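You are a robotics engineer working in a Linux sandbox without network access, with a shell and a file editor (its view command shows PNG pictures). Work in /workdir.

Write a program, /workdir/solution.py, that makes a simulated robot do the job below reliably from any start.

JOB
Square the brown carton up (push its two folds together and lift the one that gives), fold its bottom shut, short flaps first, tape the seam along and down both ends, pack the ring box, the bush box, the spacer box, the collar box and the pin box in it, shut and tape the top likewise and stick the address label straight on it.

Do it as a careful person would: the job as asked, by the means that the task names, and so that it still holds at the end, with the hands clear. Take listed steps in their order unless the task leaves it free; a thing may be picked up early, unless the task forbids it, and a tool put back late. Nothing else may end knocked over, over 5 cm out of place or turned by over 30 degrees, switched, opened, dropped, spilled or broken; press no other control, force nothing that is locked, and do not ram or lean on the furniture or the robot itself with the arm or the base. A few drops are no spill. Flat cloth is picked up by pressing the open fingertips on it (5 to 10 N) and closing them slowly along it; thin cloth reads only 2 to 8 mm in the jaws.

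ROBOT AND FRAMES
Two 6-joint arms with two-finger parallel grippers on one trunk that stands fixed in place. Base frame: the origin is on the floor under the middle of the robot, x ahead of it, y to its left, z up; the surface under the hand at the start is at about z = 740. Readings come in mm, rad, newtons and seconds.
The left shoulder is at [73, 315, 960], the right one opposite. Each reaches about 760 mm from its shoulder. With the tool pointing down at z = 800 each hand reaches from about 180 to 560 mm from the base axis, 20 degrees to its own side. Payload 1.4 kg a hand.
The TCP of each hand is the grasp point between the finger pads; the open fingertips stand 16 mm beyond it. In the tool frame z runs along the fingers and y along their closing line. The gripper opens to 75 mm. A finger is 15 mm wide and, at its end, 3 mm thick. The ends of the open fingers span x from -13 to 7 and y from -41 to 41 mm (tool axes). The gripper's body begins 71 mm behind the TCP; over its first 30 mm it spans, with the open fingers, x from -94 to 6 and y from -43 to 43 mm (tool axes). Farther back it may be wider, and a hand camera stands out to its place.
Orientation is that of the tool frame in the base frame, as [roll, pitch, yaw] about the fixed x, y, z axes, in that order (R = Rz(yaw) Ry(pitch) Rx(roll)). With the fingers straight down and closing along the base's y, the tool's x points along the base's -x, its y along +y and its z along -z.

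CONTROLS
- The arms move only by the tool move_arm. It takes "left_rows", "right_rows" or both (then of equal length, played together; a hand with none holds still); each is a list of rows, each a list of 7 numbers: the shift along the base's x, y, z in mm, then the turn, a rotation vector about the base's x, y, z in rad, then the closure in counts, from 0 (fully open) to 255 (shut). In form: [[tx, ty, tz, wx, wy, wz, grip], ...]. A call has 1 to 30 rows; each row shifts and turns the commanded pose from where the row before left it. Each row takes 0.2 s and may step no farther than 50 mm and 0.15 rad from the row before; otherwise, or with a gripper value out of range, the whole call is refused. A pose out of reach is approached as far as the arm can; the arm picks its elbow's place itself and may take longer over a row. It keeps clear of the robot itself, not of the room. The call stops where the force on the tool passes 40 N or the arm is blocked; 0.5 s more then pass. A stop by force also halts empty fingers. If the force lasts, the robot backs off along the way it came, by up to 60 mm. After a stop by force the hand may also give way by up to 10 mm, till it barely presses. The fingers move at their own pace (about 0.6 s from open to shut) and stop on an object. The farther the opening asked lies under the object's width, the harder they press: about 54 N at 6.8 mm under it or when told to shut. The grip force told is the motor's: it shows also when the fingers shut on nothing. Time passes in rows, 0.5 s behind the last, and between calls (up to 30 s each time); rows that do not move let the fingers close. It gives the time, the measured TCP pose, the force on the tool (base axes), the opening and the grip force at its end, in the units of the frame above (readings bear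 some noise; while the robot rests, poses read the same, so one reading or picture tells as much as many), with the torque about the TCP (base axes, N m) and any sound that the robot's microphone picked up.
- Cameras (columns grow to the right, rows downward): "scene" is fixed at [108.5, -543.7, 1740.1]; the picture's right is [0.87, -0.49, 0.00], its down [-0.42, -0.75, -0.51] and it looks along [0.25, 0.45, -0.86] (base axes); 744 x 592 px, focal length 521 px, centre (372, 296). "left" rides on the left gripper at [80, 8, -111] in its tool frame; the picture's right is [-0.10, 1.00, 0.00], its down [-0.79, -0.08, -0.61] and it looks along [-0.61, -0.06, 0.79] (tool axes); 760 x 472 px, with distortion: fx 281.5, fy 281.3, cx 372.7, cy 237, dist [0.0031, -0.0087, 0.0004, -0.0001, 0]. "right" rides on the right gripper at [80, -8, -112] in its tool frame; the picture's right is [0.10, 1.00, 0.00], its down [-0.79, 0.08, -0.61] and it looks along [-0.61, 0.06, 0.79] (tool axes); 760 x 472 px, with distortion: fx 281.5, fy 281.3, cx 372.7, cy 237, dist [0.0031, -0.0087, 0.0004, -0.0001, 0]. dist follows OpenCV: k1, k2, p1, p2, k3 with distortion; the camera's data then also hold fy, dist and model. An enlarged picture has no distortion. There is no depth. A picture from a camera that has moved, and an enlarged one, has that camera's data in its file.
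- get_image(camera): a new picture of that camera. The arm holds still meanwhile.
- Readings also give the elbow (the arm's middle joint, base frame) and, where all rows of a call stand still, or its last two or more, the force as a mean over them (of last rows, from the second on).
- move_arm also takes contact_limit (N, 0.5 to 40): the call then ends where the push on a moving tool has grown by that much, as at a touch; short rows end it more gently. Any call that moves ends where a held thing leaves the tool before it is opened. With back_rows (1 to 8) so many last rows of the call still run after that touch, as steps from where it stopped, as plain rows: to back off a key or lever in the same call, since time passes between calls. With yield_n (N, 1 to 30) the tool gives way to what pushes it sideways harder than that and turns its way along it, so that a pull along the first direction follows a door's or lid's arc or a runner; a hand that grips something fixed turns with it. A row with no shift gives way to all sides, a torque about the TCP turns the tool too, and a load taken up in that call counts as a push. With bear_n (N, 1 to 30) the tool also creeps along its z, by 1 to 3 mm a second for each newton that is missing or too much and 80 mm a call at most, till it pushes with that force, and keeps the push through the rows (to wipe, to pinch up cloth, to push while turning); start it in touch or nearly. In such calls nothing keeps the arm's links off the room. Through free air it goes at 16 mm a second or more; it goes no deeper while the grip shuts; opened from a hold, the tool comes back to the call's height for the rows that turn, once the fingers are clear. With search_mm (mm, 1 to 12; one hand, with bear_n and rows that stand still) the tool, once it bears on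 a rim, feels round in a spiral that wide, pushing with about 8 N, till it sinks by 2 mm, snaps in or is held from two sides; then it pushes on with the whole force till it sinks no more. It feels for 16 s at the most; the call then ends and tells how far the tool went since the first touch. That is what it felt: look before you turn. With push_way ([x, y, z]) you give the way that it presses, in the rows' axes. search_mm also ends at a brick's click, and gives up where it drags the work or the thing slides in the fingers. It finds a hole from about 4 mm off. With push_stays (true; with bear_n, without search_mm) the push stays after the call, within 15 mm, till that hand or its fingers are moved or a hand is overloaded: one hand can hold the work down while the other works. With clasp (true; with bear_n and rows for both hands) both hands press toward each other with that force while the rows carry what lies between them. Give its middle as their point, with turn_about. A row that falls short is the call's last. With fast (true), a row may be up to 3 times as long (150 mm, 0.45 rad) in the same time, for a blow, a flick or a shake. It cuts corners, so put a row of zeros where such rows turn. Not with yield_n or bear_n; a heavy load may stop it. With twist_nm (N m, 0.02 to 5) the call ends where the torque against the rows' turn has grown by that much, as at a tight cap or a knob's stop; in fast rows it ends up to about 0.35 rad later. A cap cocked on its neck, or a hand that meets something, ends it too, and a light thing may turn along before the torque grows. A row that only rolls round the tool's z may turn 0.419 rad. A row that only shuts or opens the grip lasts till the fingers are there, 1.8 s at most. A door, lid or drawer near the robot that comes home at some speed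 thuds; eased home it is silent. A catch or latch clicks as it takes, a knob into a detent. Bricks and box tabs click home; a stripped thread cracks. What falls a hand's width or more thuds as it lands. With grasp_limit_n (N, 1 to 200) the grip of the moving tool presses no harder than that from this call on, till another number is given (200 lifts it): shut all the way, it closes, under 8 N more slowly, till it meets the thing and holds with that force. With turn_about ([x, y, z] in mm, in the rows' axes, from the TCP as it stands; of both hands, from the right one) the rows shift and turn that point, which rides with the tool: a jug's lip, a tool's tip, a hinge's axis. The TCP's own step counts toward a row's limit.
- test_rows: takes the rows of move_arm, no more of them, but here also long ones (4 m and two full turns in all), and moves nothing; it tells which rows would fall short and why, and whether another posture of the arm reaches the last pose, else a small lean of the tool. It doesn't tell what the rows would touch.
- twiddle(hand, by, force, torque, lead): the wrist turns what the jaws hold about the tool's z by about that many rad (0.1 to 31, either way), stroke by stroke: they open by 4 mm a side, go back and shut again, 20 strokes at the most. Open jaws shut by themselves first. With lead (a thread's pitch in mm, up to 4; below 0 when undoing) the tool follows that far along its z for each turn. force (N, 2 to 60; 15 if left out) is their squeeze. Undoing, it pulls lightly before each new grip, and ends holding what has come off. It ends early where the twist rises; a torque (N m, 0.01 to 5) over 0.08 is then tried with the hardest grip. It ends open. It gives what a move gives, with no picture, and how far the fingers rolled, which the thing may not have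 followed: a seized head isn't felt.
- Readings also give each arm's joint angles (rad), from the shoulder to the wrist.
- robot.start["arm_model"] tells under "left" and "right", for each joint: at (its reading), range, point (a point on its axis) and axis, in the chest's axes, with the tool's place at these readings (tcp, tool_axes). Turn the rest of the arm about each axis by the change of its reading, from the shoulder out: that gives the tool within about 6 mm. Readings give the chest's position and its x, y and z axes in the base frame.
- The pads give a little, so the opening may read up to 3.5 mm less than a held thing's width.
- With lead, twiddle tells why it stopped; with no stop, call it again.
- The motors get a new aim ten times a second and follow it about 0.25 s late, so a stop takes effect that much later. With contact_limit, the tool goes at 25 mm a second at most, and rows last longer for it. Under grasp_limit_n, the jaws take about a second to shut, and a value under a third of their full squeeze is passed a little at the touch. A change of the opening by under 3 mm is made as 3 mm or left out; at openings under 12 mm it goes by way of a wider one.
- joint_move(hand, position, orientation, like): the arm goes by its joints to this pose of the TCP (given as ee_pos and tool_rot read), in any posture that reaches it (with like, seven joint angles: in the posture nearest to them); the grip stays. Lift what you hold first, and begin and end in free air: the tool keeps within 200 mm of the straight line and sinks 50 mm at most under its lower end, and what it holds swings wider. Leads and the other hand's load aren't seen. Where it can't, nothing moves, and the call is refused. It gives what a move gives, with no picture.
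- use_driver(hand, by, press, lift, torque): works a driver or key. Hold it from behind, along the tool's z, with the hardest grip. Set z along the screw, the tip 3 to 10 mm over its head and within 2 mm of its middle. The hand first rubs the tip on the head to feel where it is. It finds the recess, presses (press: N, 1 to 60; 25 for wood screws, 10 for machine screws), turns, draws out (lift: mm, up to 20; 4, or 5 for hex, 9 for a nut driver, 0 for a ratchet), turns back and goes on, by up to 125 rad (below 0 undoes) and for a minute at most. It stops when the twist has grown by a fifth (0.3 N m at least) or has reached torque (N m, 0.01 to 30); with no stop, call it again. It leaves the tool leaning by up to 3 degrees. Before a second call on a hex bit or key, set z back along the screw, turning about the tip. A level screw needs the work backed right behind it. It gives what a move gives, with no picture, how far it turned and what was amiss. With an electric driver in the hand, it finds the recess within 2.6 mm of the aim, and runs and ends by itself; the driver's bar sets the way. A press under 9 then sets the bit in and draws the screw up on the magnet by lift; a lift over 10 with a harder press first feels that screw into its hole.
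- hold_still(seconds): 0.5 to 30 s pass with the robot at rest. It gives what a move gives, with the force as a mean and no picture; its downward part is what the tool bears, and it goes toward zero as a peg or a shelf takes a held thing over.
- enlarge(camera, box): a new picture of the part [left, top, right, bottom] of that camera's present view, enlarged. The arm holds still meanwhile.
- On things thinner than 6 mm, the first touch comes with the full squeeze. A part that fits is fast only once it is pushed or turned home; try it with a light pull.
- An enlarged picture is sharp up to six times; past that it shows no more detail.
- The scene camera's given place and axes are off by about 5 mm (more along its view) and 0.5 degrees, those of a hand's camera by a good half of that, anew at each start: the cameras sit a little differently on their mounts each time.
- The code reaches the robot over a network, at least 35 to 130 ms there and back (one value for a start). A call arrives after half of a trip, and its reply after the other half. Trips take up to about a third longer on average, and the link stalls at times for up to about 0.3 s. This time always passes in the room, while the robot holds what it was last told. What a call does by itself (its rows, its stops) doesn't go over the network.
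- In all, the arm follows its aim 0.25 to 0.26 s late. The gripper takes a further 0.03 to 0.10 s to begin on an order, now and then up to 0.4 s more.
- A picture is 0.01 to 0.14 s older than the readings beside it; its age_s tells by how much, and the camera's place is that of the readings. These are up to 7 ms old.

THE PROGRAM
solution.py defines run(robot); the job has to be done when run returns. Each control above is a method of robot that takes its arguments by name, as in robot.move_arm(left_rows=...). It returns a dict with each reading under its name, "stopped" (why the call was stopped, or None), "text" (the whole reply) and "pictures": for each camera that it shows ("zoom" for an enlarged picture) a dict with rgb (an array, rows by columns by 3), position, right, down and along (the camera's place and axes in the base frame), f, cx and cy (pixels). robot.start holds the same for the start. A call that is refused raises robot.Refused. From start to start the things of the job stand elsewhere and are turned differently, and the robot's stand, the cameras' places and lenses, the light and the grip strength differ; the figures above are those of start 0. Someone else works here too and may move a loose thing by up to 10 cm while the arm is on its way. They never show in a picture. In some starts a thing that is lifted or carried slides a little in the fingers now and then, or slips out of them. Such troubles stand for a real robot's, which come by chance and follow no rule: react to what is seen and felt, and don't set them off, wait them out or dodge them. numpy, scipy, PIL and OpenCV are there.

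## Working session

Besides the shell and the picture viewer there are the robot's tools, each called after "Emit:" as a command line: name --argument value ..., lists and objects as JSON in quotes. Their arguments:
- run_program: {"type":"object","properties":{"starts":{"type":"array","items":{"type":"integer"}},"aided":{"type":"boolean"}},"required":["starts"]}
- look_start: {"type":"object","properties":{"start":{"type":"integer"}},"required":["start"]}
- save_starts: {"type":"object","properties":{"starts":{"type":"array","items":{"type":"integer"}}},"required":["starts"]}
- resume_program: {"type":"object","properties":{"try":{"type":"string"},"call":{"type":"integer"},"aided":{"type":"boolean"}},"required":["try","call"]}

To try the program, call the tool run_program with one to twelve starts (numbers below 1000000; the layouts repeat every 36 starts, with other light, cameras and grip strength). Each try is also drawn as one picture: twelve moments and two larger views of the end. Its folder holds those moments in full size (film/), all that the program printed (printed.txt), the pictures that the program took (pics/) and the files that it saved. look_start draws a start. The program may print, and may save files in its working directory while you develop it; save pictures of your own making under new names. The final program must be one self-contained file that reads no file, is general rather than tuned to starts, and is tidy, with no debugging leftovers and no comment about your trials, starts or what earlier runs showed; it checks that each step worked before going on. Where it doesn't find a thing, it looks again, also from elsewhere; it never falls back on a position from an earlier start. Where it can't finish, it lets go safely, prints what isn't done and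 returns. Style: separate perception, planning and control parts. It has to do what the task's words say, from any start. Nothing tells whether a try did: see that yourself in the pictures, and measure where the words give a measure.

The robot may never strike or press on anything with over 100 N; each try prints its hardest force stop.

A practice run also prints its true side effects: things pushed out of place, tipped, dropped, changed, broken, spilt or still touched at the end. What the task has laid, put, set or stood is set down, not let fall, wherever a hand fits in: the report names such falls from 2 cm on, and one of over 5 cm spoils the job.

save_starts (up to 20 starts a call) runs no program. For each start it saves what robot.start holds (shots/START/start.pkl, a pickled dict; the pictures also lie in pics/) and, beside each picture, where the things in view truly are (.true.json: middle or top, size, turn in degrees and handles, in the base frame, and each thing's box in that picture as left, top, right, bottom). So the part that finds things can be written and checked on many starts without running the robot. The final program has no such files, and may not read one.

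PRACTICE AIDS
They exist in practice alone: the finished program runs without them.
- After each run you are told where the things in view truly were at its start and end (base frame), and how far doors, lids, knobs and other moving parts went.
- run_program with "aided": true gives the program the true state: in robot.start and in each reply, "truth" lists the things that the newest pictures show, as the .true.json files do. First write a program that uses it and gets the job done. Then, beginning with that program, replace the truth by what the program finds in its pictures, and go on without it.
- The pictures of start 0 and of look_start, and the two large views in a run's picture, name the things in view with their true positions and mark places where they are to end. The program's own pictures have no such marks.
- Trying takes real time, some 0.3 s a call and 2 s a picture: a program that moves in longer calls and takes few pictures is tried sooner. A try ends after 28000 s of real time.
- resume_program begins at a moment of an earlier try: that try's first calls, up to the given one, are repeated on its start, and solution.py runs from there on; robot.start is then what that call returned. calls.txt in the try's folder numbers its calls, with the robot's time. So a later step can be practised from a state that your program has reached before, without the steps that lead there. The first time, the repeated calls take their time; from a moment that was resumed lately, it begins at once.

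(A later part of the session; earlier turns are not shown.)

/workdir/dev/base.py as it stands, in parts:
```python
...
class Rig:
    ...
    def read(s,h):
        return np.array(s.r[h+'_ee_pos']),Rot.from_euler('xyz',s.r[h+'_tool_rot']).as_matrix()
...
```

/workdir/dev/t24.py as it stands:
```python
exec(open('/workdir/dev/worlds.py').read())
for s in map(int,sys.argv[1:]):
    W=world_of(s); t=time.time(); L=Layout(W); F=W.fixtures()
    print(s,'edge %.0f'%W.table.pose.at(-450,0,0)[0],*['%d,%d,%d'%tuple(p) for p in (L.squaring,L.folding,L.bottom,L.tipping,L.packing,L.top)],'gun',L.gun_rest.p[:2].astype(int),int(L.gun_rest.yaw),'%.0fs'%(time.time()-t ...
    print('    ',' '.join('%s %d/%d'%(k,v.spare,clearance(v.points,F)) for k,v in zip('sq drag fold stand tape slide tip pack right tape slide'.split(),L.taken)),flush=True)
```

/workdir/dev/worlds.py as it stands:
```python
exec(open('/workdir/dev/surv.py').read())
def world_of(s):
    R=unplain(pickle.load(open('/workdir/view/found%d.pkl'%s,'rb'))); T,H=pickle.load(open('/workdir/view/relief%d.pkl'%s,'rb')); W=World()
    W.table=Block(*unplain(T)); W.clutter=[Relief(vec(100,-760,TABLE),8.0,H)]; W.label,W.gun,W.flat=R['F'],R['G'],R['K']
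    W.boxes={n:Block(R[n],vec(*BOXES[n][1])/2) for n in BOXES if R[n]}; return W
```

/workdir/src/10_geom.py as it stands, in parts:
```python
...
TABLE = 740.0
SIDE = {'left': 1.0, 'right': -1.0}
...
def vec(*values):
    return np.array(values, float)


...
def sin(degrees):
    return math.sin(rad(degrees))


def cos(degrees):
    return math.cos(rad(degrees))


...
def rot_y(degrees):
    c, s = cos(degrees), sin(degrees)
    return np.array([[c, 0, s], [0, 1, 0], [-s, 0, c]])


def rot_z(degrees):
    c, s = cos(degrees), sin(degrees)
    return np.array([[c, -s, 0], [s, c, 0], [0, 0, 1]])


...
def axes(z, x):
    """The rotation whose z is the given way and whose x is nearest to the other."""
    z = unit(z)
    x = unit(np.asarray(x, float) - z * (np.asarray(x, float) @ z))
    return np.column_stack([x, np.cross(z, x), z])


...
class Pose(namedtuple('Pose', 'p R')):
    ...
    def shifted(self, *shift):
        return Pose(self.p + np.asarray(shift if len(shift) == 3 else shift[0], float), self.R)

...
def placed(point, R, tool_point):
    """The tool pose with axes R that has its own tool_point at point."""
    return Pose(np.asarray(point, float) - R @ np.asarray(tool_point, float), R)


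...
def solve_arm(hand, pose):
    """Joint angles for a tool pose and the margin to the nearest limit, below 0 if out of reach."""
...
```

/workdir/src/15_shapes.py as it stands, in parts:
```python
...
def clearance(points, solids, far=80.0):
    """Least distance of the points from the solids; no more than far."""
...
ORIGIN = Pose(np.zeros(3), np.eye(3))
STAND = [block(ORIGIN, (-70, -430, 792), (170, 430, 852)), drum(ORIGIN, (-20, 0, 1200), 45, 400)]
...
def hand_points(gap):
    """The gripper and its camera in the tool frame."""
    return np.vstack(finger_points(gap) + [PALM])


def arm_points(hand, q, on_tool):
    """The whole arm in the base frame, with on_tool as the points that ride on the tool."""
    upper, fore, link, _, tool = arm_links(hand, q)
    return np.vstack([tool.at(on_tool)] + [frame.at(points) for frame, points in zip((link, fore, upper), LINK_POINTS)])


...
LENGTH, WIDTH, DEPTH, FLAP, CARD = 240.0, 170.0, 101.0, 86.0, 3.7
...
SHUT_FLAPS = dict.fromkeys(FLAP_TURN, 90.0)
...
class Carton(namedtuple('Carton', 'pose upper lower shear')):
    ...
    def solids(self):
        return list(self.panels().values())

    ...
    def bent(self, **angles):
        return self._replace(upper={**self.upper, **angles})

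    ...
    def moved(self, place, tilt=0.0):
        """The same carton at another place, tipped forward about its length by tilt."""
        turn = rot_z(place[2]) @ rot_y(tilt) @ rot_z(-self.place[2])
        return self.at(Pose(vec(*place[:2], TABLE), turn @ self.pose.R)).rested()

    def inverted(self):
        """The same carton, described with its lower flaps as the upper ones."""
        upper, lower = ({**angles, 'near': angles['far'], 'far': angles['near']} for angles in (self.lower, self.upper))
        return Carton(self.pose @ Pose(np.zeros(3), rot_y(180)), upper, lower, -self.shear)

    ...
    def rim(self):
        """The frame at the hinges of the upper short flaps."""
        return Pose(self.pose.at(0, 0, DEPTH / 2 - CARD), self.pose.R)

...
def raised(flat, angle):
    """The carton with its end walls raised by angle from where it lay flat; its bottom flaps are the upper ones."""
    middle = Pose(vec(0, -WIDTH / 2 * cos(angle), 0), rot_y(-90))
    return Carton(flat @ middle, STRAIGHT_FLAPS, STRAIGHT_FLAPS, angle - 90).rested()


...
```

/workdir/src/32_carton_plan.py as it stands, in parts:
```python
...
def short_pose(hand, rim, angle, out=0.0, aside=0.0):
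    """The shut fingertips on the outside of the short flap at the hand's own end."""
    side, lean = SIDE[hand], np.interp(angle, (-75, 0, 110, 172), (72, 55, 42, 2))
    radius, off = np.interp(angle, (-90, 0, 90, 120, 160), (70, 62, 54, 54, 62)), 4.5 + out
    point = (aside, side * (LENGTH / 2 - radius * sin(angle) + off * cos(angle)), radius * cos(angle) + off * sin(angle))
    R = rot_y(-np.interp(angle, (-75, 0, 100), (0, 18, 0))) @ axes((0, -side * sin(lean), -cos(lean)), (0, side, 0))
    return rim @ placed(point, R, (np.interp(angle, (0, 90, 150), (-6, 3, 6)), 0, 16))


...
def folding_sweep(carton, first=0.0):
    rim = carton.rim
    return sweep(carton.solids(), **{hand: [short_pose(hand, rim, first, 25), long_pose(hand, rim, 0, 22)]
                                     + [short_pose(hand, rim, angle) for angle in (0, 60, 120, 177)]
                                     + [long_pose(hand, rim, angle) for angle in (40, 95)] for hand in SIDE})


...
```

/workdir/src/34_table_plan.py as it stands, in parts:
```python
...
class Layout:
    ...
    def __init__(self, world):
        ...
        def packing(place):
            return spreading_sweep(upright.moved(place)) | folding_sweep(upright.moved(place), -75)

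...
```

```bash
cd /workdir; ls old dev/old 2>/dev/null | tr '\n' ' '; D=$(ls -d old dev/old 2>/dev/null | head -1); for f in p1 p2 e28 e29 e30 e40 e41 e42; do echo "#### $f"; cat $D/$f.py; done
```

```text
dev/old: e1.py e10.py e11.py e12.py e13.py e14.py e15.py e16.py e17.py e18.py e19.py e2.py e20.py e21.py e22.py e23.py e24.py e25.py e26.py e27.py e28.py e29.py e3.py e30.py e31.py e32.py e33.py e34.py e35.py e36.py e37.py e38.py e39.py e4.py e40.py e41.py e42.py e43.py e44.py e5.py e6.py p1.py p2.py t10.py t11.py t12.py t13.py t14.py t15.py t16.py t17.py t18.py t19.py t2.py t20.py t3.py t4.py t6.py t7.py t8.py t9.py #### p1
GUN_W=4.0; GUN_COM=vec(100,15,0)
def hold_gun(g,Gp): g['right'].load=(GUN_W,Gp.inverse().at(GUN_COM)) if Gp else None
def pick_gun(g,G,Gp):
    P=G@Gp; g.jaws(right=50); g.swing(right=P.shifted(0,0,110)); g.move(80,right=P.shifted(0,0,25)); g.settle('right'); g.move(50,right=P); g.settle('right'); g.jaws(3,right=0); hold_gun(g,Gp)
    g.move(80,right=P.shifted(0,0,110))
def put_gun(g,G,Gp):
    P=G@Gp; g.swing(right=P.shifted(0,0,110)); g.move(70,right=P.shifted(0,0,-1)); hold_gun(g,None); g.move(right=P); g.jaws(3,right=50); g.move(right=P.shifted(0,0,130))
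def body(g):
    # centre of the walls from the truth of opposite walls
    T=g.T; a,b=vec(*T['brown carton']['centre']),vec(*T['brown carton back wall']['centre']); return (a+b)/2
def clasp(h,C,x,z,out=0,p0=25,beta=30):
    s=SIDE[h]; m=vec(cos(p0),0,-sin(p0))
    return C@placed((x,s*(124+out),z),axes(cos(beta)*vec(0,-s,0)+sin(beta)*m,-m),(5,0,16))
def tip_over(g,C,goal,x,z,half0,half1,gap=70):
    # C: level frame at the walls' centre; goal: level frame at the centre afterwards
    g.jaws(left=gap,right=gap)
    both=lambda C,out=0:{h:clasp(h,C,x,z,out) for h in SIDE}
    for h in SIDE: check(g,h,both(C,30)[h],gap)
    g.swing(**both(C.shifted(0,0,70),50)); g.move(**both(C,30)); g.move(60,**both(C,6)); g.settle(*SIDE)
    sq={h:(lambda pose,s=s:wrench(pose,C.R@vec(0,-9*s,0.6),(5,0,16))) for h,s in SIDE.items()}
    g.move(30,push=sq,rest=2,**both(C,-1)); g.see(C.p)
    path=[]
    for a in np.linspace(0,90,10):
        F=C.toward(goal,a/90); low=max(half0*cos(a)+half1*sin(a),0)
        path.append(Pose(vec(*F.p[:2],TABLE+low+14),F.R@rot_y(a)))
    g.move(90,25,push=sq,**{h:[both(F)[h] for F in path] for h in SIDE}); g.see(C.p)
    E=Pose(goal.p,goal.R@rot_y(90))
    g.move(30,push=sq,**both(E)); g.see(C.p)
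    g.move(30,rest=1,**both(E,2)); g.move(80,**both(E,35)); g.see(C.p)
    g.move(**both(E.shifted(0,0,60),70))
def margin(h,poses): return min(solve_arm(h,p)[1] for p in poses)
def short_tip(h,S,a,out=0):
    # S: level frame at the height of the short flaps' hinges
    s=SIDE[h]; t=np.interp(a,[0,110,172],[55,42,2]); n=4.5+out; r=np.interp(a,[0,90,120,160],[62,54,54,62])
    p=(0,s*(120-r*sin(a)+n*cos(a)),r*cos(a)+n*sin(a))
    R=rot_y(-np.interp(a,[0,100],[18,0]))@axes((0,-s*sin(t),-cos(t)),(0,s,0))
    return S@placed(p,R,(np.interp(a,[0,90,150],[-6,3,6]),0,16))
def flap_push(S,s,full=2.8):
    def f(pose):
        p=S.local(pose.at(TIP)); a=deg(math.atan2(120-s*p[1],p[2]))
        return wrench(pose,S.R@vec(0,-s*cos(a),-sin(a))*full*np.clip(a/60,0,1),TIP)
    return f
def fold_shorts(g,S,tops=(150,)):
    both=lambda a,**k:{h:short_tip(h,S,a,**k) for h in SIDE}
    push={h:flap_push(S,s) for h,s in SIDE.items()}
    g.jaws(left=0,right=0); g.swing(**both(0,out=35)); g.move(60,**both(0,out=6)); g.settle(*SIDE)
    a0=0
    for top in tops:
        g.move(70,push=push,**{h:[both(a)[h] for a in np.linspace(a0,top,12)] for h in SIDE}); g.see(S.p,200); a0=75
        g.move(70,**{h:[both(a)[h] for a in np.linspace(top,a0,8)] for h in SIDE}); g.see(S.p,200)
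    g.move(70,**{h:both(a0)[h].shifted(0,SIDE[h]*70,50) for h in SIDE}); g.see(S.p,200)
def long_tip(h,S,k,a,r=68,out=0,y=16):
    # k=-1 near flap, +1 far flap
    s=SIDE[h]; n=4.5+out+(np.interp(a,[0,40],[11,0]) if k>0 else 2)
    p=(k*(85-r*sin(a)+n*cos(a)),s*y,4+r*cos(a)+n*sin(a))
    lean=np.interp(a,[0,90],[25,0]) if k<0 else np.interp(a,[0,40],[12,0])*-1
    z=rot_y(k*lean)@vec(0,-s*sin(50),-cos(50))
    return S@placed(p,axes(z,(0,s,0)),(3,0,16))
def fold_longs(g,S,ks,top=92):
    both=lambda a,**k:{h:long_tip(h,S,ks[h],a,**k) for h in SIDE}
    g.swing(**{h:p.shifted(0,SIDE[h]*30,60) for h,p in both(0,out=25).items()}); g.move(80,**both(0,out=15)); g.settle(*SIDE)
    for a0,a1 in ((0,45),(45,top)):
        g.move(70,**{h:[both(a)[h] for a in np.linspace(a0,a1,5)] for h in SIDE}); g.see(S.p,200)
    g.move(70,**{h:[both(a)[h] for a in np.linspace(top,20,6)]+[both(20)[h].shifted(0,SIDE[h]*90,50)] for h in SIDE}); g.see(S.p,200)
def long_push(S,k,full=4.5):
    def f(pose):
        p=S.local(pose.at(TIP)); a=deg(math.atan2(85-k*p[0],p[2]-4))-4
        return wrench(pose,S.R@vec(-k*cos(a),0,-sin(a))*full*np.clip((a+5)/25,0,1),TIP)
    return f
def shift_carton(g,C,goal,p0=50,gap=70,z=0):
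    g.jaws(left=gap,right=gap)
    both=lambda C,out=0:{h:clasp(h,C,0,z,out,p0) for h in SIDE}
    g.swing(**both(C,50)); g.move(60,**both(C,6)); g.settle(*SIDE)
    sq=lambda C:{h:(lambda pose,s=s:wrench(pose,C.R@vec(0,-9*s,0.6),(5,0,16))) for h,s in SIDE.items()}
    g.move(30,push=sq(C),rest=2,**both(C,-1))
    path=[C.shifted(0,0,15)]+[C.toward(goal,t).shifted(0,0,15) for t in (.5,1)]+[goal]
    g.move(80,25,push=sq(C.toward(goal,.5)),**{h:[both(F)[h] for F in path] for h in SIDE})
    g.move(30,rest=1,**both(goal,2)); g.move(80,**both(goal,50)); g.see(goal.p)
def hold_pose(S,u,z,t=48):
    # S: x along the seam toward the left, origin on the shut flaps
    return S@placed((u,0,z),axes((-sin(t),0,-cos(t)),(1,0,0)),(3,0,16))
def hold_flaps(g,S,u=70,F=10):
    g.jaws(left=72); g.swing(left=hold_pose(S,u+30,120)); g.move(80,left=hold_pose(S,u,66)); g.settle('left'); g.see(S.p,200)
    for z,f,gap in ((25,5,72),(5,9,60),(0,F,36)):
        g['left'].grip=closure(gap)
        g.move(50,push={'left':lambda p:wrench(p,vec(0,0,-f),TIP)},rest=1,left=hold_pose(S,u,z)); g.see(S.p,200)
        print('hold',S.local(g['left'].pose.at(3,0,16)),g['left'].opening)
def gpush(Gp,S,Fu,Fz):
    r=Gp.inverse().at(ROLLER)
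    return {'right':lambda p:wrench(p,S.R@vec(Fu,0,Fz),r)}
def roller(g,S,Gp):
    G=g['right'].pose@Gp.inverse(); L=S.inverse()@G
    return np.r_[L.at(ROLLER),deg(math.atan2(-L.R[0,0],-L.R[2,0]))]
def tapes(g): print('   tape',{k:{a:b for a,b in v.items() if a not in('box','name')} for k,v in g.T.items() if 'tape' in k})
def centre(g):
    t=g.T['brown carton']; Y=flat_pose(*t['centre'][:2],t['yaw']+90,t['centre'][2]); return Y@Pose(vec(87,0,0),np.eye(3))
from scipy.spatial import cKDTree
GUNP=np.vstack([shell((-60,-10,-18),(65,10,18)),shell((180,-45,-29),(247,0,29)),shell((65,-30,-29),(180,0,-25))]+[ring((131,26,z),r,20) for z in(-25,0,25) for r in (54,30)])
def apart(PL,PR,Gp,gap=40):
    return cKDTree(np.vstack([(PR@Gp.inverse()).at(GUNP),arm_points('right',PR,20)])).query(arm_points('left',PL,gap))[0].min()
UPPER=shell((-32,-34,-30),(32,34,295),32.0)
def whole(h,P,gap):
    up=arm_links(h,solve_arm(h,P)[0])[0]; return np.vstack([arm_points(h,P,gap),up.at(UPPER)])
def apart(PL,PR,Gp,gap=20):
    A=whole('left',PL,gap); return int(cKDTree(whole('right',PR,20)).query(A)[0].min()),int(cKDTree((PR@Gp.inverse()).at(GUNP)).query(A)[0].min())
def back(S,z): return placed(S.at(55,30,z),rot_z(-33)@rot_y(-46)@DOWN@rot_z(-42),TIP)
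def inspect_left(g,S,Gp):
    q1=solve_arm('left',back(S,50))[0]
    g.move(60,left=back(S,50),right=gun_at(S,160,-45,88)@Gp)
    for q in ((q1[0]-5,18,68,45,85,40),(-45,18,68,45,85,40)): g.swing(left=tool_pose('left',vec(*q)))
    g.move(right=[gun_at(S,200,30,70)@Gp,gun_at(S,150,130,30)@Gp,gun_at(S,-100,100,0)@Gp])
    g.swing(left=look_pose(S.at(124,0,-30),S.at(290,0,50))); g.shot('left')
#### p2
def tumble(C,goal,half0,half1):
    path=[C]
    for a in np.linspace(0,90,10):
        F=C.toward(goal,a/90); path.append(Pose(vec(*F.p[:2],TABLE+half0*cos(a)+half1*sin(a)+12),F.R@rot_y(a)))
    return path+[Pose(goal.p,goal.R@rot_y(90))]
def best_clasp(h,path,x,z,gap=70):
    best=None
    for p0 in range(10,75,5):
        for beta in (20,25,30,35,40,45,50):
            P=[clasp(h,path[0],x,z,35,p0,beta)]+[clasp(h,F,x,z,0,p0,beta) for F in path]+[clasp(h,path[-1],x,z,35,p0,beta)]
            m=min(margin(h,P),min(p.at(hand_points(gap))[:,2].min() for p in P[-3:]+P[:2])-TABLE)
            if best is None or m>best[0]: best=(m,p0,beta)
    return best
def carry(g,path,x,z,gap=70,F=9):
    B={h:best_clasp(h,path,x,z) for h in SIDE}; print('clasp',B)
    g.jaws(left=gap,right=gap)
    both=lambda C,out=0:{h:clasp(h,C,x,z,out,*B[h][1:]) for h in SIDE}
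    C,E=path[0],path[-1]
    for h in SIDE: check(g,h,both(C,30)[h],gap)
    g.swing(**both(C.shifted(0,0,50),45)); g.move(**both(C,30)); g.move(60,**both(C,6)); g.settle(*SIDE)
    def sq(h):
        R0=clasp(h,ORIGIN,x,z,0,*B[h][1:]).R
        return lambda pose: wrench(pose,pose.R@R0.T@vec(0,-F*SIDE[h],0)+0.6*UP,(5,0,16))
    push={h:sq(h) for h in SIDE}
    g.move(30,push=push,rest=2,**both(C,-1))
    g.move(90,25,push=push,**{h:[both(F)[h] for F in path[1:-1]] for h in SIDE}); g.see(E.p)
    g.move(30,push=push,**both(E))
    g.move(30,rest=1,**both(E,2)); g.move(80,**both(E,35)); g.see(E.p)
def spread_tip(h,S,a,r=64,inn=0):
    s=SIDE[h]; t=np.interp(a,[0,130],[22,38]); n=3+inn
    p=(0,s*(120+r*sin(a)-n*cos(a)),r*cos(a)+n*sin(a))
    return S@placed(p,axes((0,-s*sin(t),-cos(t)),(0,s,0)),(3,0,16))
def spread_push(S,s,full=2.8):
    def f(pose):
        p=S.local(pose.at(TIP)); a=deg(math.atan2(s*p[1]-120,p[2]))
        return wrench(pose,S.R@vec(0,s*cos(a),-sin(a))*full*np.clip(a/60,0,1),TIP)
    return f
SLOTS={'ring':(28,75,0),'bush':(30,0,0),'spacer':(-33,76,0),'collar':(-31,2,0),'pin':(22,6,34)}
def box_pose(g,n):
    t=g.T[n+' box']; return flat_pose(*t['centre'][:2],t['yaw']+90,t['foot_top_z'][1]),t['size']
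def pack(g,n,S):
    h='right' if n=='pin' else 'left'; s=SIDE[h]
    B,size=box_pose(g,n)
    Gs=[Pose(B.at(0,0,-3),B.R@rot_z(a)@DOWN) for a in (0,180)]
    P=max(Gs,key=lambda P:margin(h,[P,P.shifted(0,0,80)])); print(n,margin(h,[P,P.shifted(0,0,80)]))
    g[h].grip=OPEN; g.swing(**{h:P.shifted(0,0,110)}); g.move(100,**{h:P.shifted(0,0,30)}); g.settle(h); g.move(60,**{h:P}); g.jaws(3,**{h:0}); print('gap',g[h].opening)
    g[h].load=(1.5,vec(0,0,12)); g.move(100,**{h:P.shifted(0,0,110)})
    g.call('hold_still',seconds=0.5); print('F',g[h].force)
    w,u,z=SLOTS[n]; R=axes(-UP,(0,s,0)); at=lambda w,u,z:S@Pose(vec(w,u,z),R)
    zt=748-839+z+size[2]-3
    g.swing(**{h:at(0,s*230,95)}); g.move(**{h:[at(0,s*150,92),at(w*.4,u,55)]}); g.settle(h); g.move(80,**{h:[at(w*.5,u,15),at(w,u,zt+45)]}); g.settle(h)
    g.move(50,**{h:at(w,u,zt)}); print('down',S.local(g[h].pose.p),zt,g[h].force); g[h].load=None
    g.jaws(2,**{h:size[0]+7}); g.move(80,**{h:[at(w,u,zt+25),at(w*.4,u,20),at(0,s*150,80),at(0,s*230,90)]}); g.see(S.p,220)
    t=g.T[n+' box']; print(n,S.local(t['centre']),t['yaw'],t['tilt'])
def short_tip(h,S,a,out=0,w=0):
    s=SIDE[h]; t=np.interp(a,[-90,0,110,172],[76,55,42,2]); n=4.5+out; r=np.interp(a,[-90,0,90,120,160],[70,62,54,54,62])
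    p=(w,s*(120-r*sin(a)+n*cos(a)),r*cos(a)+n*sin(a))
    R=rot_y(-np.interp(a,[0,100],[18,0]))@axes((0,-s*sin(t),-cos(t)),(0,s,0))
    return S@placed(p,R,(np.interp(a,[0,90,150],[-6,3,6]),0,16))
def flap_push(S,s,full=2.8,a0=0):
    def f(pose):
        p=S.local(pose.at(TIP)); a=deg(math.atan2(120-s*p[1],p[2])); a+=360*(a<-130)
        return wrench(pose,S.R@vec(0,-s*cos(a),-sin(a))*full*np.clip((a-a0)/60,0,1),TIP)
    return f
def seam(g,top):
    t=g.T['brown carton']; Y=flat_pose(*t['centre'][:2],t['yaw']+90,top); sgn=1 if top<900 else -1
    return Y@Pose(vec(-87*sgn,0,0),rot_z(90))
#### e28
@guarded
def run(g):
    g.say=False
    S=flat_pose(413,10,0,923)
    both=lambda a,**k:{h:short_tip(h,S,a,**k) for h in SIDE}
    push={h:flap_push(S,s,5) for h,s in SIDE.items()}
    g.move(**both(70))
    g.move(70,push=push,**{h:[both(a)[h] for a in np.linspace(70,177,12)] for h in SIDE}); g.see(S.p,200)
    g.move(70,**{h:[both(a)[h] for a in np.linspace(177,75,8)]+[both(75)[h].shifted(0,SIDE[h]*70,50)] for h in SIDE}); g.see(S.p,200); g.mark('deep')
    # reopen the left flap with the right hand; the left hand is kept away
    g.move(left=g['left'].aim.shifted(0,130,0))
    def P(a,n=-8,r=70): return S@placed((0,120-r*sin(a)+n*cos(a),r*cos(a)+n*sin(a)),rot_y(-15)@axes((0,sin(50),-cos(50)),(0,-1,0)),TIP)
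    g.move(right=[P(100,-12,105).shifted(0,-20,60),P(100,-12,105)]); g.move(50,right=P(100,-14,76))
    for a in (45,):
        g.move(60,right=[P(b,-6,74) for b in np.linspace(100,0,8)]); g.see(S.p,200)
        g.move(60,right=g['right'].aim.shifted(0,-40,60)); g.see(S.p,200)
#### e29
@guarded
def run(g):
    g.say=False
    S=flat_pose(413,13,0,923); ks={'left':1,'right':-1}
    both=lambda a,**k:{h:long_tip(h,S,ks[h],a,**k) for h in SIDE}
    push={h:long_push(S,ks[h],5) for h in SIDE}
    for a0,a1 in ((0,30),(30,55),(55,80),(80,93)):
        g.move(70,push=push,**{h:[both(a)[h] for a in np.linspace(a0,a1,5)] for h in SIDE}); g.see(S.p,200)
        for h in SIDE: print(h,g[h].pose.p-g[h].aim.p,g[h].force,g[h].miss)
    g.mark('longs down')
#### e30
@guarded
def run(g):
    g.say=False
    S=flat_pose(417,12,2,923); ks={'left':1,'right':-1}
    both=lambda a,**k:{h:long_tip(h,S,ks[h],a,**k) for h in SIDE}
    g.move(50,push={h:long_push(S,ks[h],6.5) for h in SIDE},**both(95)); g.see(S.p,200)
    g.move(70,**{h:[both(a)[h] for a in np.linspace(90,30,6)]+[both(30)[h].shifted(0,SIDE[h]*90,50)] for h in SIDE}); g.see(S.p,200); g.mark('creased')
    shift_carton(g,flat_pose(417,12,2,877),flat_pose(435,-35,20,877)); g.mark('shifted')
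    g.move(left=g['left'].aim.shifted(0,40,90),right=g['right'].aim.shifted(0,-40,90))
    g.see(vec(380,-300,770)); G=gun_pose(g); Gp=grasp(45,1); pick_gun(g,G,Gp); g.see(G.p); showgun(g); g.mark('gun')
    g.see(vec(435,-35,900)); t=g.T['brown carton inside top']; print(t)
    S=flat_pose(t['centre'][0],t['centre'][1],t['yaw']+180,931); g.mem['S']=S
    hold_flaps(g,S); g.mark('held')
#### e40
@guarded
def run(g):
    g.say=False
    S=flat_pose(399,22,-1,839)
    both=lambda a,**k:{h:spread_tip(h,S,a,**k) for h in SIDE}
    push={h:spread_push(S,s,3.5) for h,s in SIDE.items()}
    g.move(**{h:g[h].aim.shifted(0,30*s,60) for h,s in SIDE.items()})
    g.jaws(left=0,right=0); g.swing(**both(0,r=120,inn=-40)); g.move(**both(0,r=115,inn=35)); g.move(60,**both(0,r=70,inn=32)); g.settle(*SIDE); g.see(S.p,220)
    g.move(60,**both(0,r=72,inn=0)); a0=0
    for top in (60,100,130):
        g.move(70,push=push,**{h:[both(a,r=np.interp(a,[0,40],[74,64]))[h] for a in np.linspace(a0,top,10)] for h in SIDE}); g.see(S.p,220); a0=20
        g.move(70,**{h:[both(a)[h] for a in np.linspace(top,a0,8)] for h in SIDE}); g.see(S.p,220)
    g.mark('spread')
#### e41
@guarded
def run(g):
    g.say=False
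    S=flat_pose(410,25,-2,839)
    g.move(**{h:g[h].aim.shifted(0,90*s,40) for h,s in SIDE.items()})
    for n in SLOTS:
        pack(g,n,S); g.mark(n)
        t=g.T['brown carton inside']; S=flat_pose(t['top'][0],t['top'][1]-3,t['yaw']+90,839)
#### e42
@guarded
def run(g):
    g.say=False
    S=flat_pose(400,22,-3,839); W={'left':28,'right':0}
    both=lambda a,**k:{h:short_tip(h,S,a,w=W[h]*np.clip(a/60,0,1),**k) for h in SIDE}
    for h in SIDE: print(h,[round(solve_arm(h,both(a)[h])[1]) for a in range(-90,180,30)]); check(g,h,both(-90)[h],0)
    g.jaws(left=0,right=0); g.swing(**{h:p.shifted(0,SIDE[h]*45,60) for h,p in both(-90).items()}); g.move(80,**{h:[p.shifted(0,SIDE[h]*40,0),p] for h,p in both(-90).items()}); g.see(S.p,260)
    push={h:flap_push(S,s,3,-70) for h,s in SIDE.items()}
    for a0,a1 in ((-90,-45),(-45,0),(0,97)):
        g.move(70,push=push,**{h:[both(a)[h] for a in np.linspace(a0,a1,7)] for h in SIDE}); g.see(S.p,260)
    h='right'
    g.move(70,push={h:flap_push(S,-1,5)},right=[both(a)[h] for a in np.linspace(97,177,8)]); g.see(S.p,200)
    g.move(70,right=[both(a)[h] for a in np.linspace(177,75,8)]+[both(75)[h].shifted(0,-70,50)]); g.see(S.p,200); g.mark('shorts')
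    ks={'left':1,'right':-1}; long=lambda h,a,**k:long_tip(h,S,ks[h],a,**k)
    g.move(right=[g[h].aim.shifted(0,-60,0),long(h,0,out=30).shifted(0,-130,10),long(h,0,out=20)]); g.settle(h); g.see(S.p,200)
    g.move(70,push={h:long_push(S,-1,4)},right=[long(h,a) for a in np.linspace(0,42,6)]); g.see(S.p,200); g.mark('locked')
    h='left'; a=g[h].aim
    g.move(80,left=[a.shifted(0,15,12),a.shifted(0,110,45)]); g.see(S.p,200)
    g.move(left=[long(h,0,out=30).shifted(0,135,10),long(h,0,out=20)]); g.settle(h); g.see(S.p,200)
    g.move(70,push={h:long_push(S,1,4)},left=[long(h,a) for a in np.linspace(0,42,6)]); g.see(S.p,200)
    g.move(70,push={h:long_push(S,ks[h],6) for h in SIDE},rest=1,**{h:[long(h,a) for a in np.linspace(42,95,6)] for h in SIDE}); g.see(S.p,200)
    g.move(70,**{h:[long(h,a) for a in np.linspace(90,30,6)]+[long(h,30).shifted(0,SIDE[h]*90,50)] for h in SIDE}); g.see(S.p,200); g.mark('creased')
```

View /workdir/start0/pics/000_scene.png

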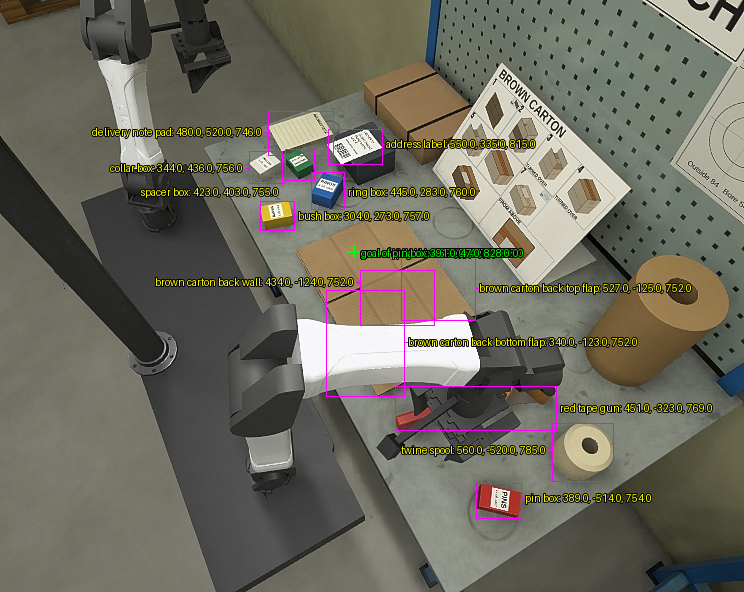

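```bash
cd /workdir; cat > dev/t25.py <<'E'
exec(open('/workdir/dev/worlds.py').read())
standing=raised(ORIGIN,90).moved(vec(0,0,0),90); closed=standing.bent(**SHUT_FLAPS); upright=closed.moved(closed.place,180).inverted()
def sp(hand, rim, angle, out, yaw,l0):
    side, lean = SIDE[hand], np.interp(angle, (-75, 0, 110, 172), (l0, 55, 42, 2))
    radius, off = np.interp(angle, (-90, 0, 90, 120, 160), (70, 62, 54, 54, 62)), 4.5 + out
    point = (0, side * (LENGTH / 2 - radius * sin(angle) + off * cos(angle)), radius * cos(angle) + off * sin(angle))
    R = rot_z(side*np.interp(angle,(-75,0),(yaw,0)))@rot_y(-np.interp(angle, (-75, 0, 100), (0, 18, 0))) @ axes((0, -side * sin(lean), -cos(lean)), (0, side, 0))
    return rim @ placed(point, R, (np.interp(angle, (0, 90, 150), (-6, 3, 6)), 0, 16))
for yaw,l0 in ((0,72),(12,72),(20,72),(28,72),(20,66)):
  print('yaw',yaw,l0)
  for x,y in ((340,0),(400,0),(340,-50),(340,50),(400,-50),(400,50)):
    C=upright.moved(vec(x,y,0)); rim=C.rim; h='left'; print(' ',x,y,end=': ')
    for a,o in ((-75,25),(-75,0),(-60,0),(-45,0),(-30,0),(0,0)):
        p=sp(h,rim,a,o,yaw,l0); q,m=solve_arm(h,p); P=arm_points(h,q,hand_points(0)); print(a,'%.0f/%.0f/%.0f/%.0f'%(m,P[:,2].min()-TABLE,clearance(P,STAND),clearance(P,C.bent(left=a).solids())),end='; ')
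    print()
E
python3 dev/t25.py
```

```text
yaw 0 72
  340 0: -75 -5/26/65/6; -75 -2/50/66/-1; -60 8/74/69/-1; -45 18/96/73/-1; -30 26/114/76/-1; 0 33/138/74/0; 
  400 0: -75 0/26/64/6; -75 3/50/65/-1; -60 11/74/66/-1; -45 20/96/68/-1; -30 26/114/71/-1; 0 37/138/75/0; 
  340 -50: -75 16/26/67/6; -75 16/50/69/-1; -60 20/74/72/-1; -45 24/96/75/-1; -30 30/114/78/-1; 0 33/138/75/0; 
  340 50: -75 -23/26/64/6; -75 -21/50/65/-1; -60 -14/74/67/-1; -45 -6/96/70/-1; -30 5/114/73/-1; 0 27/138/75/0; 
  400 -50: -75 16/26/65/6; -75 16/50/66/-1; -60 20/74/68/-1; -45 24/96/70/-1; -30 29/114/72/-1; 0 42/138/74/0; 
  400 50: -75 -17/26/64/6; -75 -15/50/64/-1; -60 -9/74/65/-1; -45 -0/96/67/-1; -30 9/114/69/-1; 0 27/138/74/0; 
yaw 12 72
  340 0: -75 16/26/69/4; -75 16/50/71/-1; -60 20/74/74/-1; -45 23/96/76/-1; -30 28/114/77/-1; 0 33/138/74/0; 
  400 0: -75 16/26/66/4; -75 16/50/68/-1; -60 20/74/69/-1; -45 24/96/71/-1; -30 28/114/72/-1; 0 37/138/75/0; 
  340 -50: -75 19/26/70/4; -75 20/50/73/-1; -60 24/74/75/-1; -45 28/96/78/-1; -30 31/114/77/-1; 0 33/138/75/0; 
  340 50: -75 -3/26/66/4; -75 0/50/67/-1; -60 4/74/70/-1; -45 9/96/73/-1; -30 15/114/76/-1; 0 27/138/75/0; 
  400 -50: -75 19/26/67/4; -75 20/50/69/-1; -60 23/74/70/-1; -45 27/96/72/-1; -30 32/114/73/-1; 0 42/138/74/0; 
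  400 50: -75 8/26/65/4; -75 11/50/66/-1; -60 13/74/67/-1; -45 16/96/69/-1; -30 20/114/71/-1; 0 27/138/74/0; 
yaw 20 72
  340 0: -75 18/26/71/2; -75 19/50/74/-1; -60 22/74/77/-1; -45 25/96/77/-1; -30 29/114/76/-1; 0 33/138/74/0; 
  400 0: -75 19/26/68/2; -75 20/50/70/-1; -60 22/74/71/-1; -45 26/96/73/-1; -30 29/114/74/-1; 0 37/138/75/0; 
  340 -50: -75 15/26/70/2; -75 15/50/73/-1; -60 20/74/77/-1; -45 24/96/77/-1; -30 28/114/75/-1; 0 33/138/75/0; 
  340 50: -75 16/26/68/2; -75 16/50/71/-1; -60 19/74/73/-1; -45 21/96/75/-1; -30 23/114/77/-1; 0 27/138/75/0; 
  400 -50: -75 25/26/68/2; -75 26/50/70/-1; -60 28/74/72/-1; -45 31/96/73/-1; -30 34/114/74/-1; 0 42/138/74/0; 
  400 50: -75 16/26/67/2; -75 16/50/68/-1; -60 19/74/69/-1; -45 23/96/71/-1; -30 26/114/72/-1; 0 27/138/74/0; 
yaw 28 72
  340 0: -75 12/26/71/1; -75 12/50/71/-1; -60 18/74/77/-1; -45 24/96/75/-2; -30 28/114/74/-1; 0 33/138/74/0; 
  400 0: -75 25/26/68/1; -75 25/50/71/-1; -60 26/74/73/-1; -45 28/96/74/-2; -30 31/114/75/-1; 0 37/138/75/0; 
  340 -50: -75 8/26/69/1; -75 9/50/71/-1; -60 14/74/77/-1; -45 20/96/75/-2; -30 26/114/75/-1; 0 33/138/75/0; 
  340 50: -75 17/26/71/1; -75 17/50/71/-1; -60 20/74/76/-1; -45 23/96/78/-2; -30 26/114/77/-1; 0 27/138/75/0; 
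  400 -50: -75 22/26/68/1; -75 23/50/70/-1; -60 28/74/73/-1; -45 34/96/74/-2; -30 37/114/75/-1; 0 42/138/74/0; 
  400 50: -75 18/26/68/1; -75 19/50/70/-1; -60 21/74/72/-1; -45 24/96/73/-2; -30 27/114/73/-1; 0 27/138/74/0; 
yaw 20 66
  340 0: -75 24/41/73/3; -75 24/66/76/-1; -60 27/87/78/-1; -45 29/105/76/-2; -30 32/120/75/-1; 0 33/138/74/0; 
  400 0: -75 25/41/69/3; -75 26/66/71/-1; -60 27/87/72/-1; -45 29/105/73/-2; -30 32/120/74/-1; 0 37/138/75/0; 
  340 -50: -75 18/41/73/3; -75 19/66/76/-1; -60 23/87/77/-1; -45 26/105/76/-2; -30 29/120/75/-1; 0 33/138/75/0; 
  340 50: -75 22/41/70/3; -75 22/66/73/-1; -60 24/87/75/-1; -45 25/105/77/-2; -30 25/120/78/-1; 0 27/138/75/0; 
  400 -50: -75 31/41/69/3; -75 31/66/71/-1; -60 33/87/73/-1; -45 35/105/74/-2; -30 37/120/74/-1; 0 42/138/74/0; 
  400 50: -75 22/41/68/3; -75 22/66/69/-1; -60 24/87/70/-1; -45 27/105/71/-2; -30 29/120/73/-1; 0 27/138/74/0; 
```

```bash
cd /workdir; python3 - <<'E'
import re
p='src/32_carton_plan.py'; s=open(p).read()
s=s.replace("(72, 55, 42, 2))","(68, 55, 42, 2))")
s=s.replace("""    R = rot_y(-np.interp(angle, (-75, 0, 100), (0, 18, 0))) @ axes((0, -side * sin(lean), -cos(lean)), (0, side, 0))
    return rim @ placed(point, R, (np.interp(angle, (0, 90, 150), (-6, 3, 6)), 0, 16))
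""","""    turn = rot_z(side * np.interp(angle, (-75, 0), (18, 0))) @ rot_y(-np.interp(angle, (-75, 0, 100), (0, 18, 0)))
    R = turn @ axes((0, -side * sin(lean), -cos(lean)), (0, side, 0))
    return rim @ placed(point, R, (np.interp(angle, (0, 90, 150), (-6, 3, 6)), 0, 16))


def short_entry(hand, rim, angle):
    \"\"\"From where the hand comes up to that flap.\"\"\"
    return short_pose(hand, rim, angle, 12).shifted(rim.R @ vec(0, SIDE[hand] * np.interp(angle, (-60, 0, 60), (32, 16, 25)), 0))
""")
s=s.replace("[short_pose(hand, rim, first, 25), long_pose","[short_entry(hand, rim, first), long_pose")
open(p,'w').write(s)
p='src/34_table_plan.py'; s=open(p).read()
s=s.replace("folding_sweep(upright.moved(place), -75)","folding_sweep(upright.moved(place), -68)")
open(p,'w').write(s)
E
(python3 dev/t24.py 0 1 2 3 4 5 6 7 8 9 10 > /tmp/a.txt 2>&1 &  python3 dev/t24.py 11 12 13 14 16 17 18 19 21 22 23 > /tmp/b.txt 2>&1; wait); cat /tmp/a.txt /tmp/b.txt
```

```text
0 edge 224 390,-35,0 320,-25,0 460,-58,32 380,-25,0 310,0,0 440,-58,32 gun [ 310 -400] -100 25s
     sq 28/19 drag 90/80 fold 25/62 stand 10/42 tape 34/41 slide 8/39 tip 9/45 pack 19/52 right 14/15 tape 19/29 slide 12/45
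1 edge 314 450,-35,0 420,25,0 460,-58,32 440,-75,0 410,0,0 460,-58,32 gun [ 410 -420] -90 11s
     sq 20/20 drag 90/80 fold 20/64 stand 7/64 tape 34/41 slide 18/64 tip 6/60 pack 19/64 right 9/35 tape 19/36 slide 13/64
2 edge 269 410,-10,0 380,0,0 460,-58,32 420,-50,0 370,-25,0 440,-58,24 gun [ 370 -460] -100 12s
     sq 30/23 drag 90/48 fold 28/65 stand 8/41 tape 34/36 slide 19/20 tip 8/52 pack 20/64 right 11/32 tape 20/34 slide 23/23
3 edge 230 370,-35,0 340,-25,0 460,-58,32 380,-25,0 390,-50,0 460,-58,32 gun [ 310 -400] -90 16s
     sq 30/22 drag 90/73 fold 25/65 stand 7/37 tape 34/41 slide 11/53 tip 9/53 pack 12/64 right 10/41 tape 19/36 slide 13/28
4 edge 270 410,-60,0 380,-50,0 460,-58,32 420,-50,0 370,-25,0 460,-58,32 gun [ 370 -420] -90 21s
     sq 21/24 drag 90/80 fold 17/64 stand 8/53 tape 34/41 slide 21/64 tip 8/52 pack 20/64 right 5/17 tape 19/36 slide 13/64
5 edge 260 410,-35,0 380,-50,0 460,-58,32 400,-50,0 370,0,0 460,-58,32 gun [ 310 -340] -80 11s
     sq 26/21 drag 90/80 fold 17/64 stand 7/47 tape 34/41 slide 21/51 tip 9/51 pack 21/64 right 17/23 tape 19/36 slide 13/25
6 edge 274 410,-35,0 380,-50,0 460,-58,32 420,-50,0 370,0,0 460,-58,32 gun [ 370 -460] -100 13s
     sq 26/21 drag 90/73 fold 17/64 stand 7/47 tape 34/41 slide 21/64 tip 8/52 pack 21/64 right 17/26 tape 19/36 slide 13/32
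7 edge 274 410,-35,0 380,-50,0 460,-58,32 420,-50,0 370,0,0 460,-58,32 gun [ 370 -400] -90 13s
     sq 26/21 drag 90/80 fold 17/64 stand 7/47 tape 34/41 slide 21/64 tip 8/59 pack 21/64 right 17/28 tape 19/36 slide 13/60
8 edge 180 390,-35,0 320,-25,0 440,-58,24 400,-50,12 350,-50,0 440,-58,24 gun [ 230 -360] -90 28s
     sq 28/19 drag 90/42 fold 25/62 stand 10/42 tape 30/23 slide 20/23 tip 10/23 pack 5/64 right 11/24 tape 20/22 slide 24/22
9 edge 180 390,-60,0 360,-50,0 440,-58,24 400,-50,12 410,-75,0 440,-58,24 gun [ 310 -420] -110 26s
     sq 24/23 drag 90/49 fold 16/64 stand 8/34 tape 30/23 slide 20/23 tip 10/23 pack 6/64 right 3/16 tape 20/22 slide 24/22
10 edge 219 370,-35,0 320,-25,0 460,-58,32 380,-25,0 330,0,0 460,-58,32 gun [ 330 -460] -110 17s
     sq 30/23 drag 90/47 fold 25/62 stand 9/37 tape 34/41 slide 8/30 tip 9/45 pack 21/59 right 14/26 tape 19/36 slide 11/22
11 edge 271 410,-35,0 380,-50,0 460,-58,32 420,-50,0 370,-25,0 460,-58,32 gun [ 370 -400] -90 14s
     sq 26/22 drag 90/80 fold 17/64 stand 7/47 tape 34/41 slide 21/64 tip 8/34 pack 20/64 right 11/33 tape 19/36 slide 13/49
12 edge 277 430,-35,0 400,-25,0 460,-58,32 420,-50,0 390,-25,0 460,-58,32 gun [ 330 -360] -80 9s
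     sq 23/21 drag 90/80 fold 24/64 stand 9/52 tape 34/41 slide 21/64 tip 8/64 pack 21/64 right 11/28 tape 19/36 slide 13/30
13 edge 172 410,-35,0 320,-25,0 440,-33,24 400,-50,12 330,-25,0 440,-33,24 gun [ 230 -360] -90 32s
     sq 26/19 drag 90/61 fold 25/62 stand 10/48 tape 25/35 slide 20/25 tip 8/39 pack 13/59 right 9/14 tape 20/33 slide 18/25
14 edge 324 470,-60,0 420,-25,0 460,-58,32 460,25,12 430,-50,0 460,-58,32 gun [ 370 -360] -80 14s
     sq 11/28 drag 90/80 fold 13/64 stand 7/64 tape 34/41 slide 20/64 tip 4/62 pack 14/64 right 11/33 tape 19/36 slide 13/57
16 edge 176 350,-60,0 320,-50,0 440,-58,32 380,25,12 390,-75,0 440,-58,32 gun [ 270 -420] -100 32s
     sq 27/23 drag 90/43 fold 14/62 stand 5/27 tape 33/23 slide 9/23 tip 7/25 pack 3/45 right 1/5 tape 19/23 slide 16/23
17 edge 292 430,-35,0 400,-25,0 460,-58,32 420,-50,0 390,0,0 460,-58,32 gun [ 390 -400] -90 9s
     sq 23/20 drag 90/80 fold 24/64 stand 9/52 tape 34/41 slide 21/64 tip 8/59 pack 21/64 right 11/23 tape 19/36 slide 13/64
18 edge 268 410,15,0 380,0,0 460,-58,32 400,-50,0 370,0,0 460,-58,32 gun [ 390 -420] -110 9s
     sq 34/19 drag 90/80 fold 28/65 stand 7/40 tape 34/41 slide 19/64 tip 9/57 pack 21/64 right 17/33 tape 19/36 slide 13/64
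19 edge 272 410,-35,0 380,-50,0 460,-58,32 420,-50,0 370,0,0 460,-58,32 gun [ 370 -400] -90 13s
     sq 26/23 drag 90/80 fold 17/64 stand 7/47 tape 34/41 slide 21/64 tip 8/52 pack 21/64 right 17/30 tape 19/36 slide 13/64
21 edge 282 430,-35,0 400,-25,0 460,-58,32 420,-50,0 370,0,0 460,-58,32 gun [ 390 -420] -90 18s
     sq 23/20 drag 90/80 fold 24/64 stand 9/52 tape 34/41 slide 21/64 tip 8/54 pack 21/64 right 17/29 tape 19/36 slide 13/64
22 edge 223 390,-60,0 360,-50,0 460,-58,32 380,-25,0 310,25,0 440,-58,32 gun [ 330 -440] -100 24s
     sq 24/22 drag 90/80 fold 16/64 stand 8/34 tape 34/41 slide 17/63 tip 9/45 pack 8/52 right 14/24 tape 19/29 slide 12/52
23 edge 170 330,-60,0 340,-50,0 440,-58,32 380,25,12 310,0,0 440,-58,24 gun [ 270 -460] -110 33s
     sq 29/25 drag 90/48 fold 15/64 stand 5/11 tape 33/29 slide 18/23 tip 7/26 pack 19/52 right 3/0 tape 20/34 slide 18/31
```

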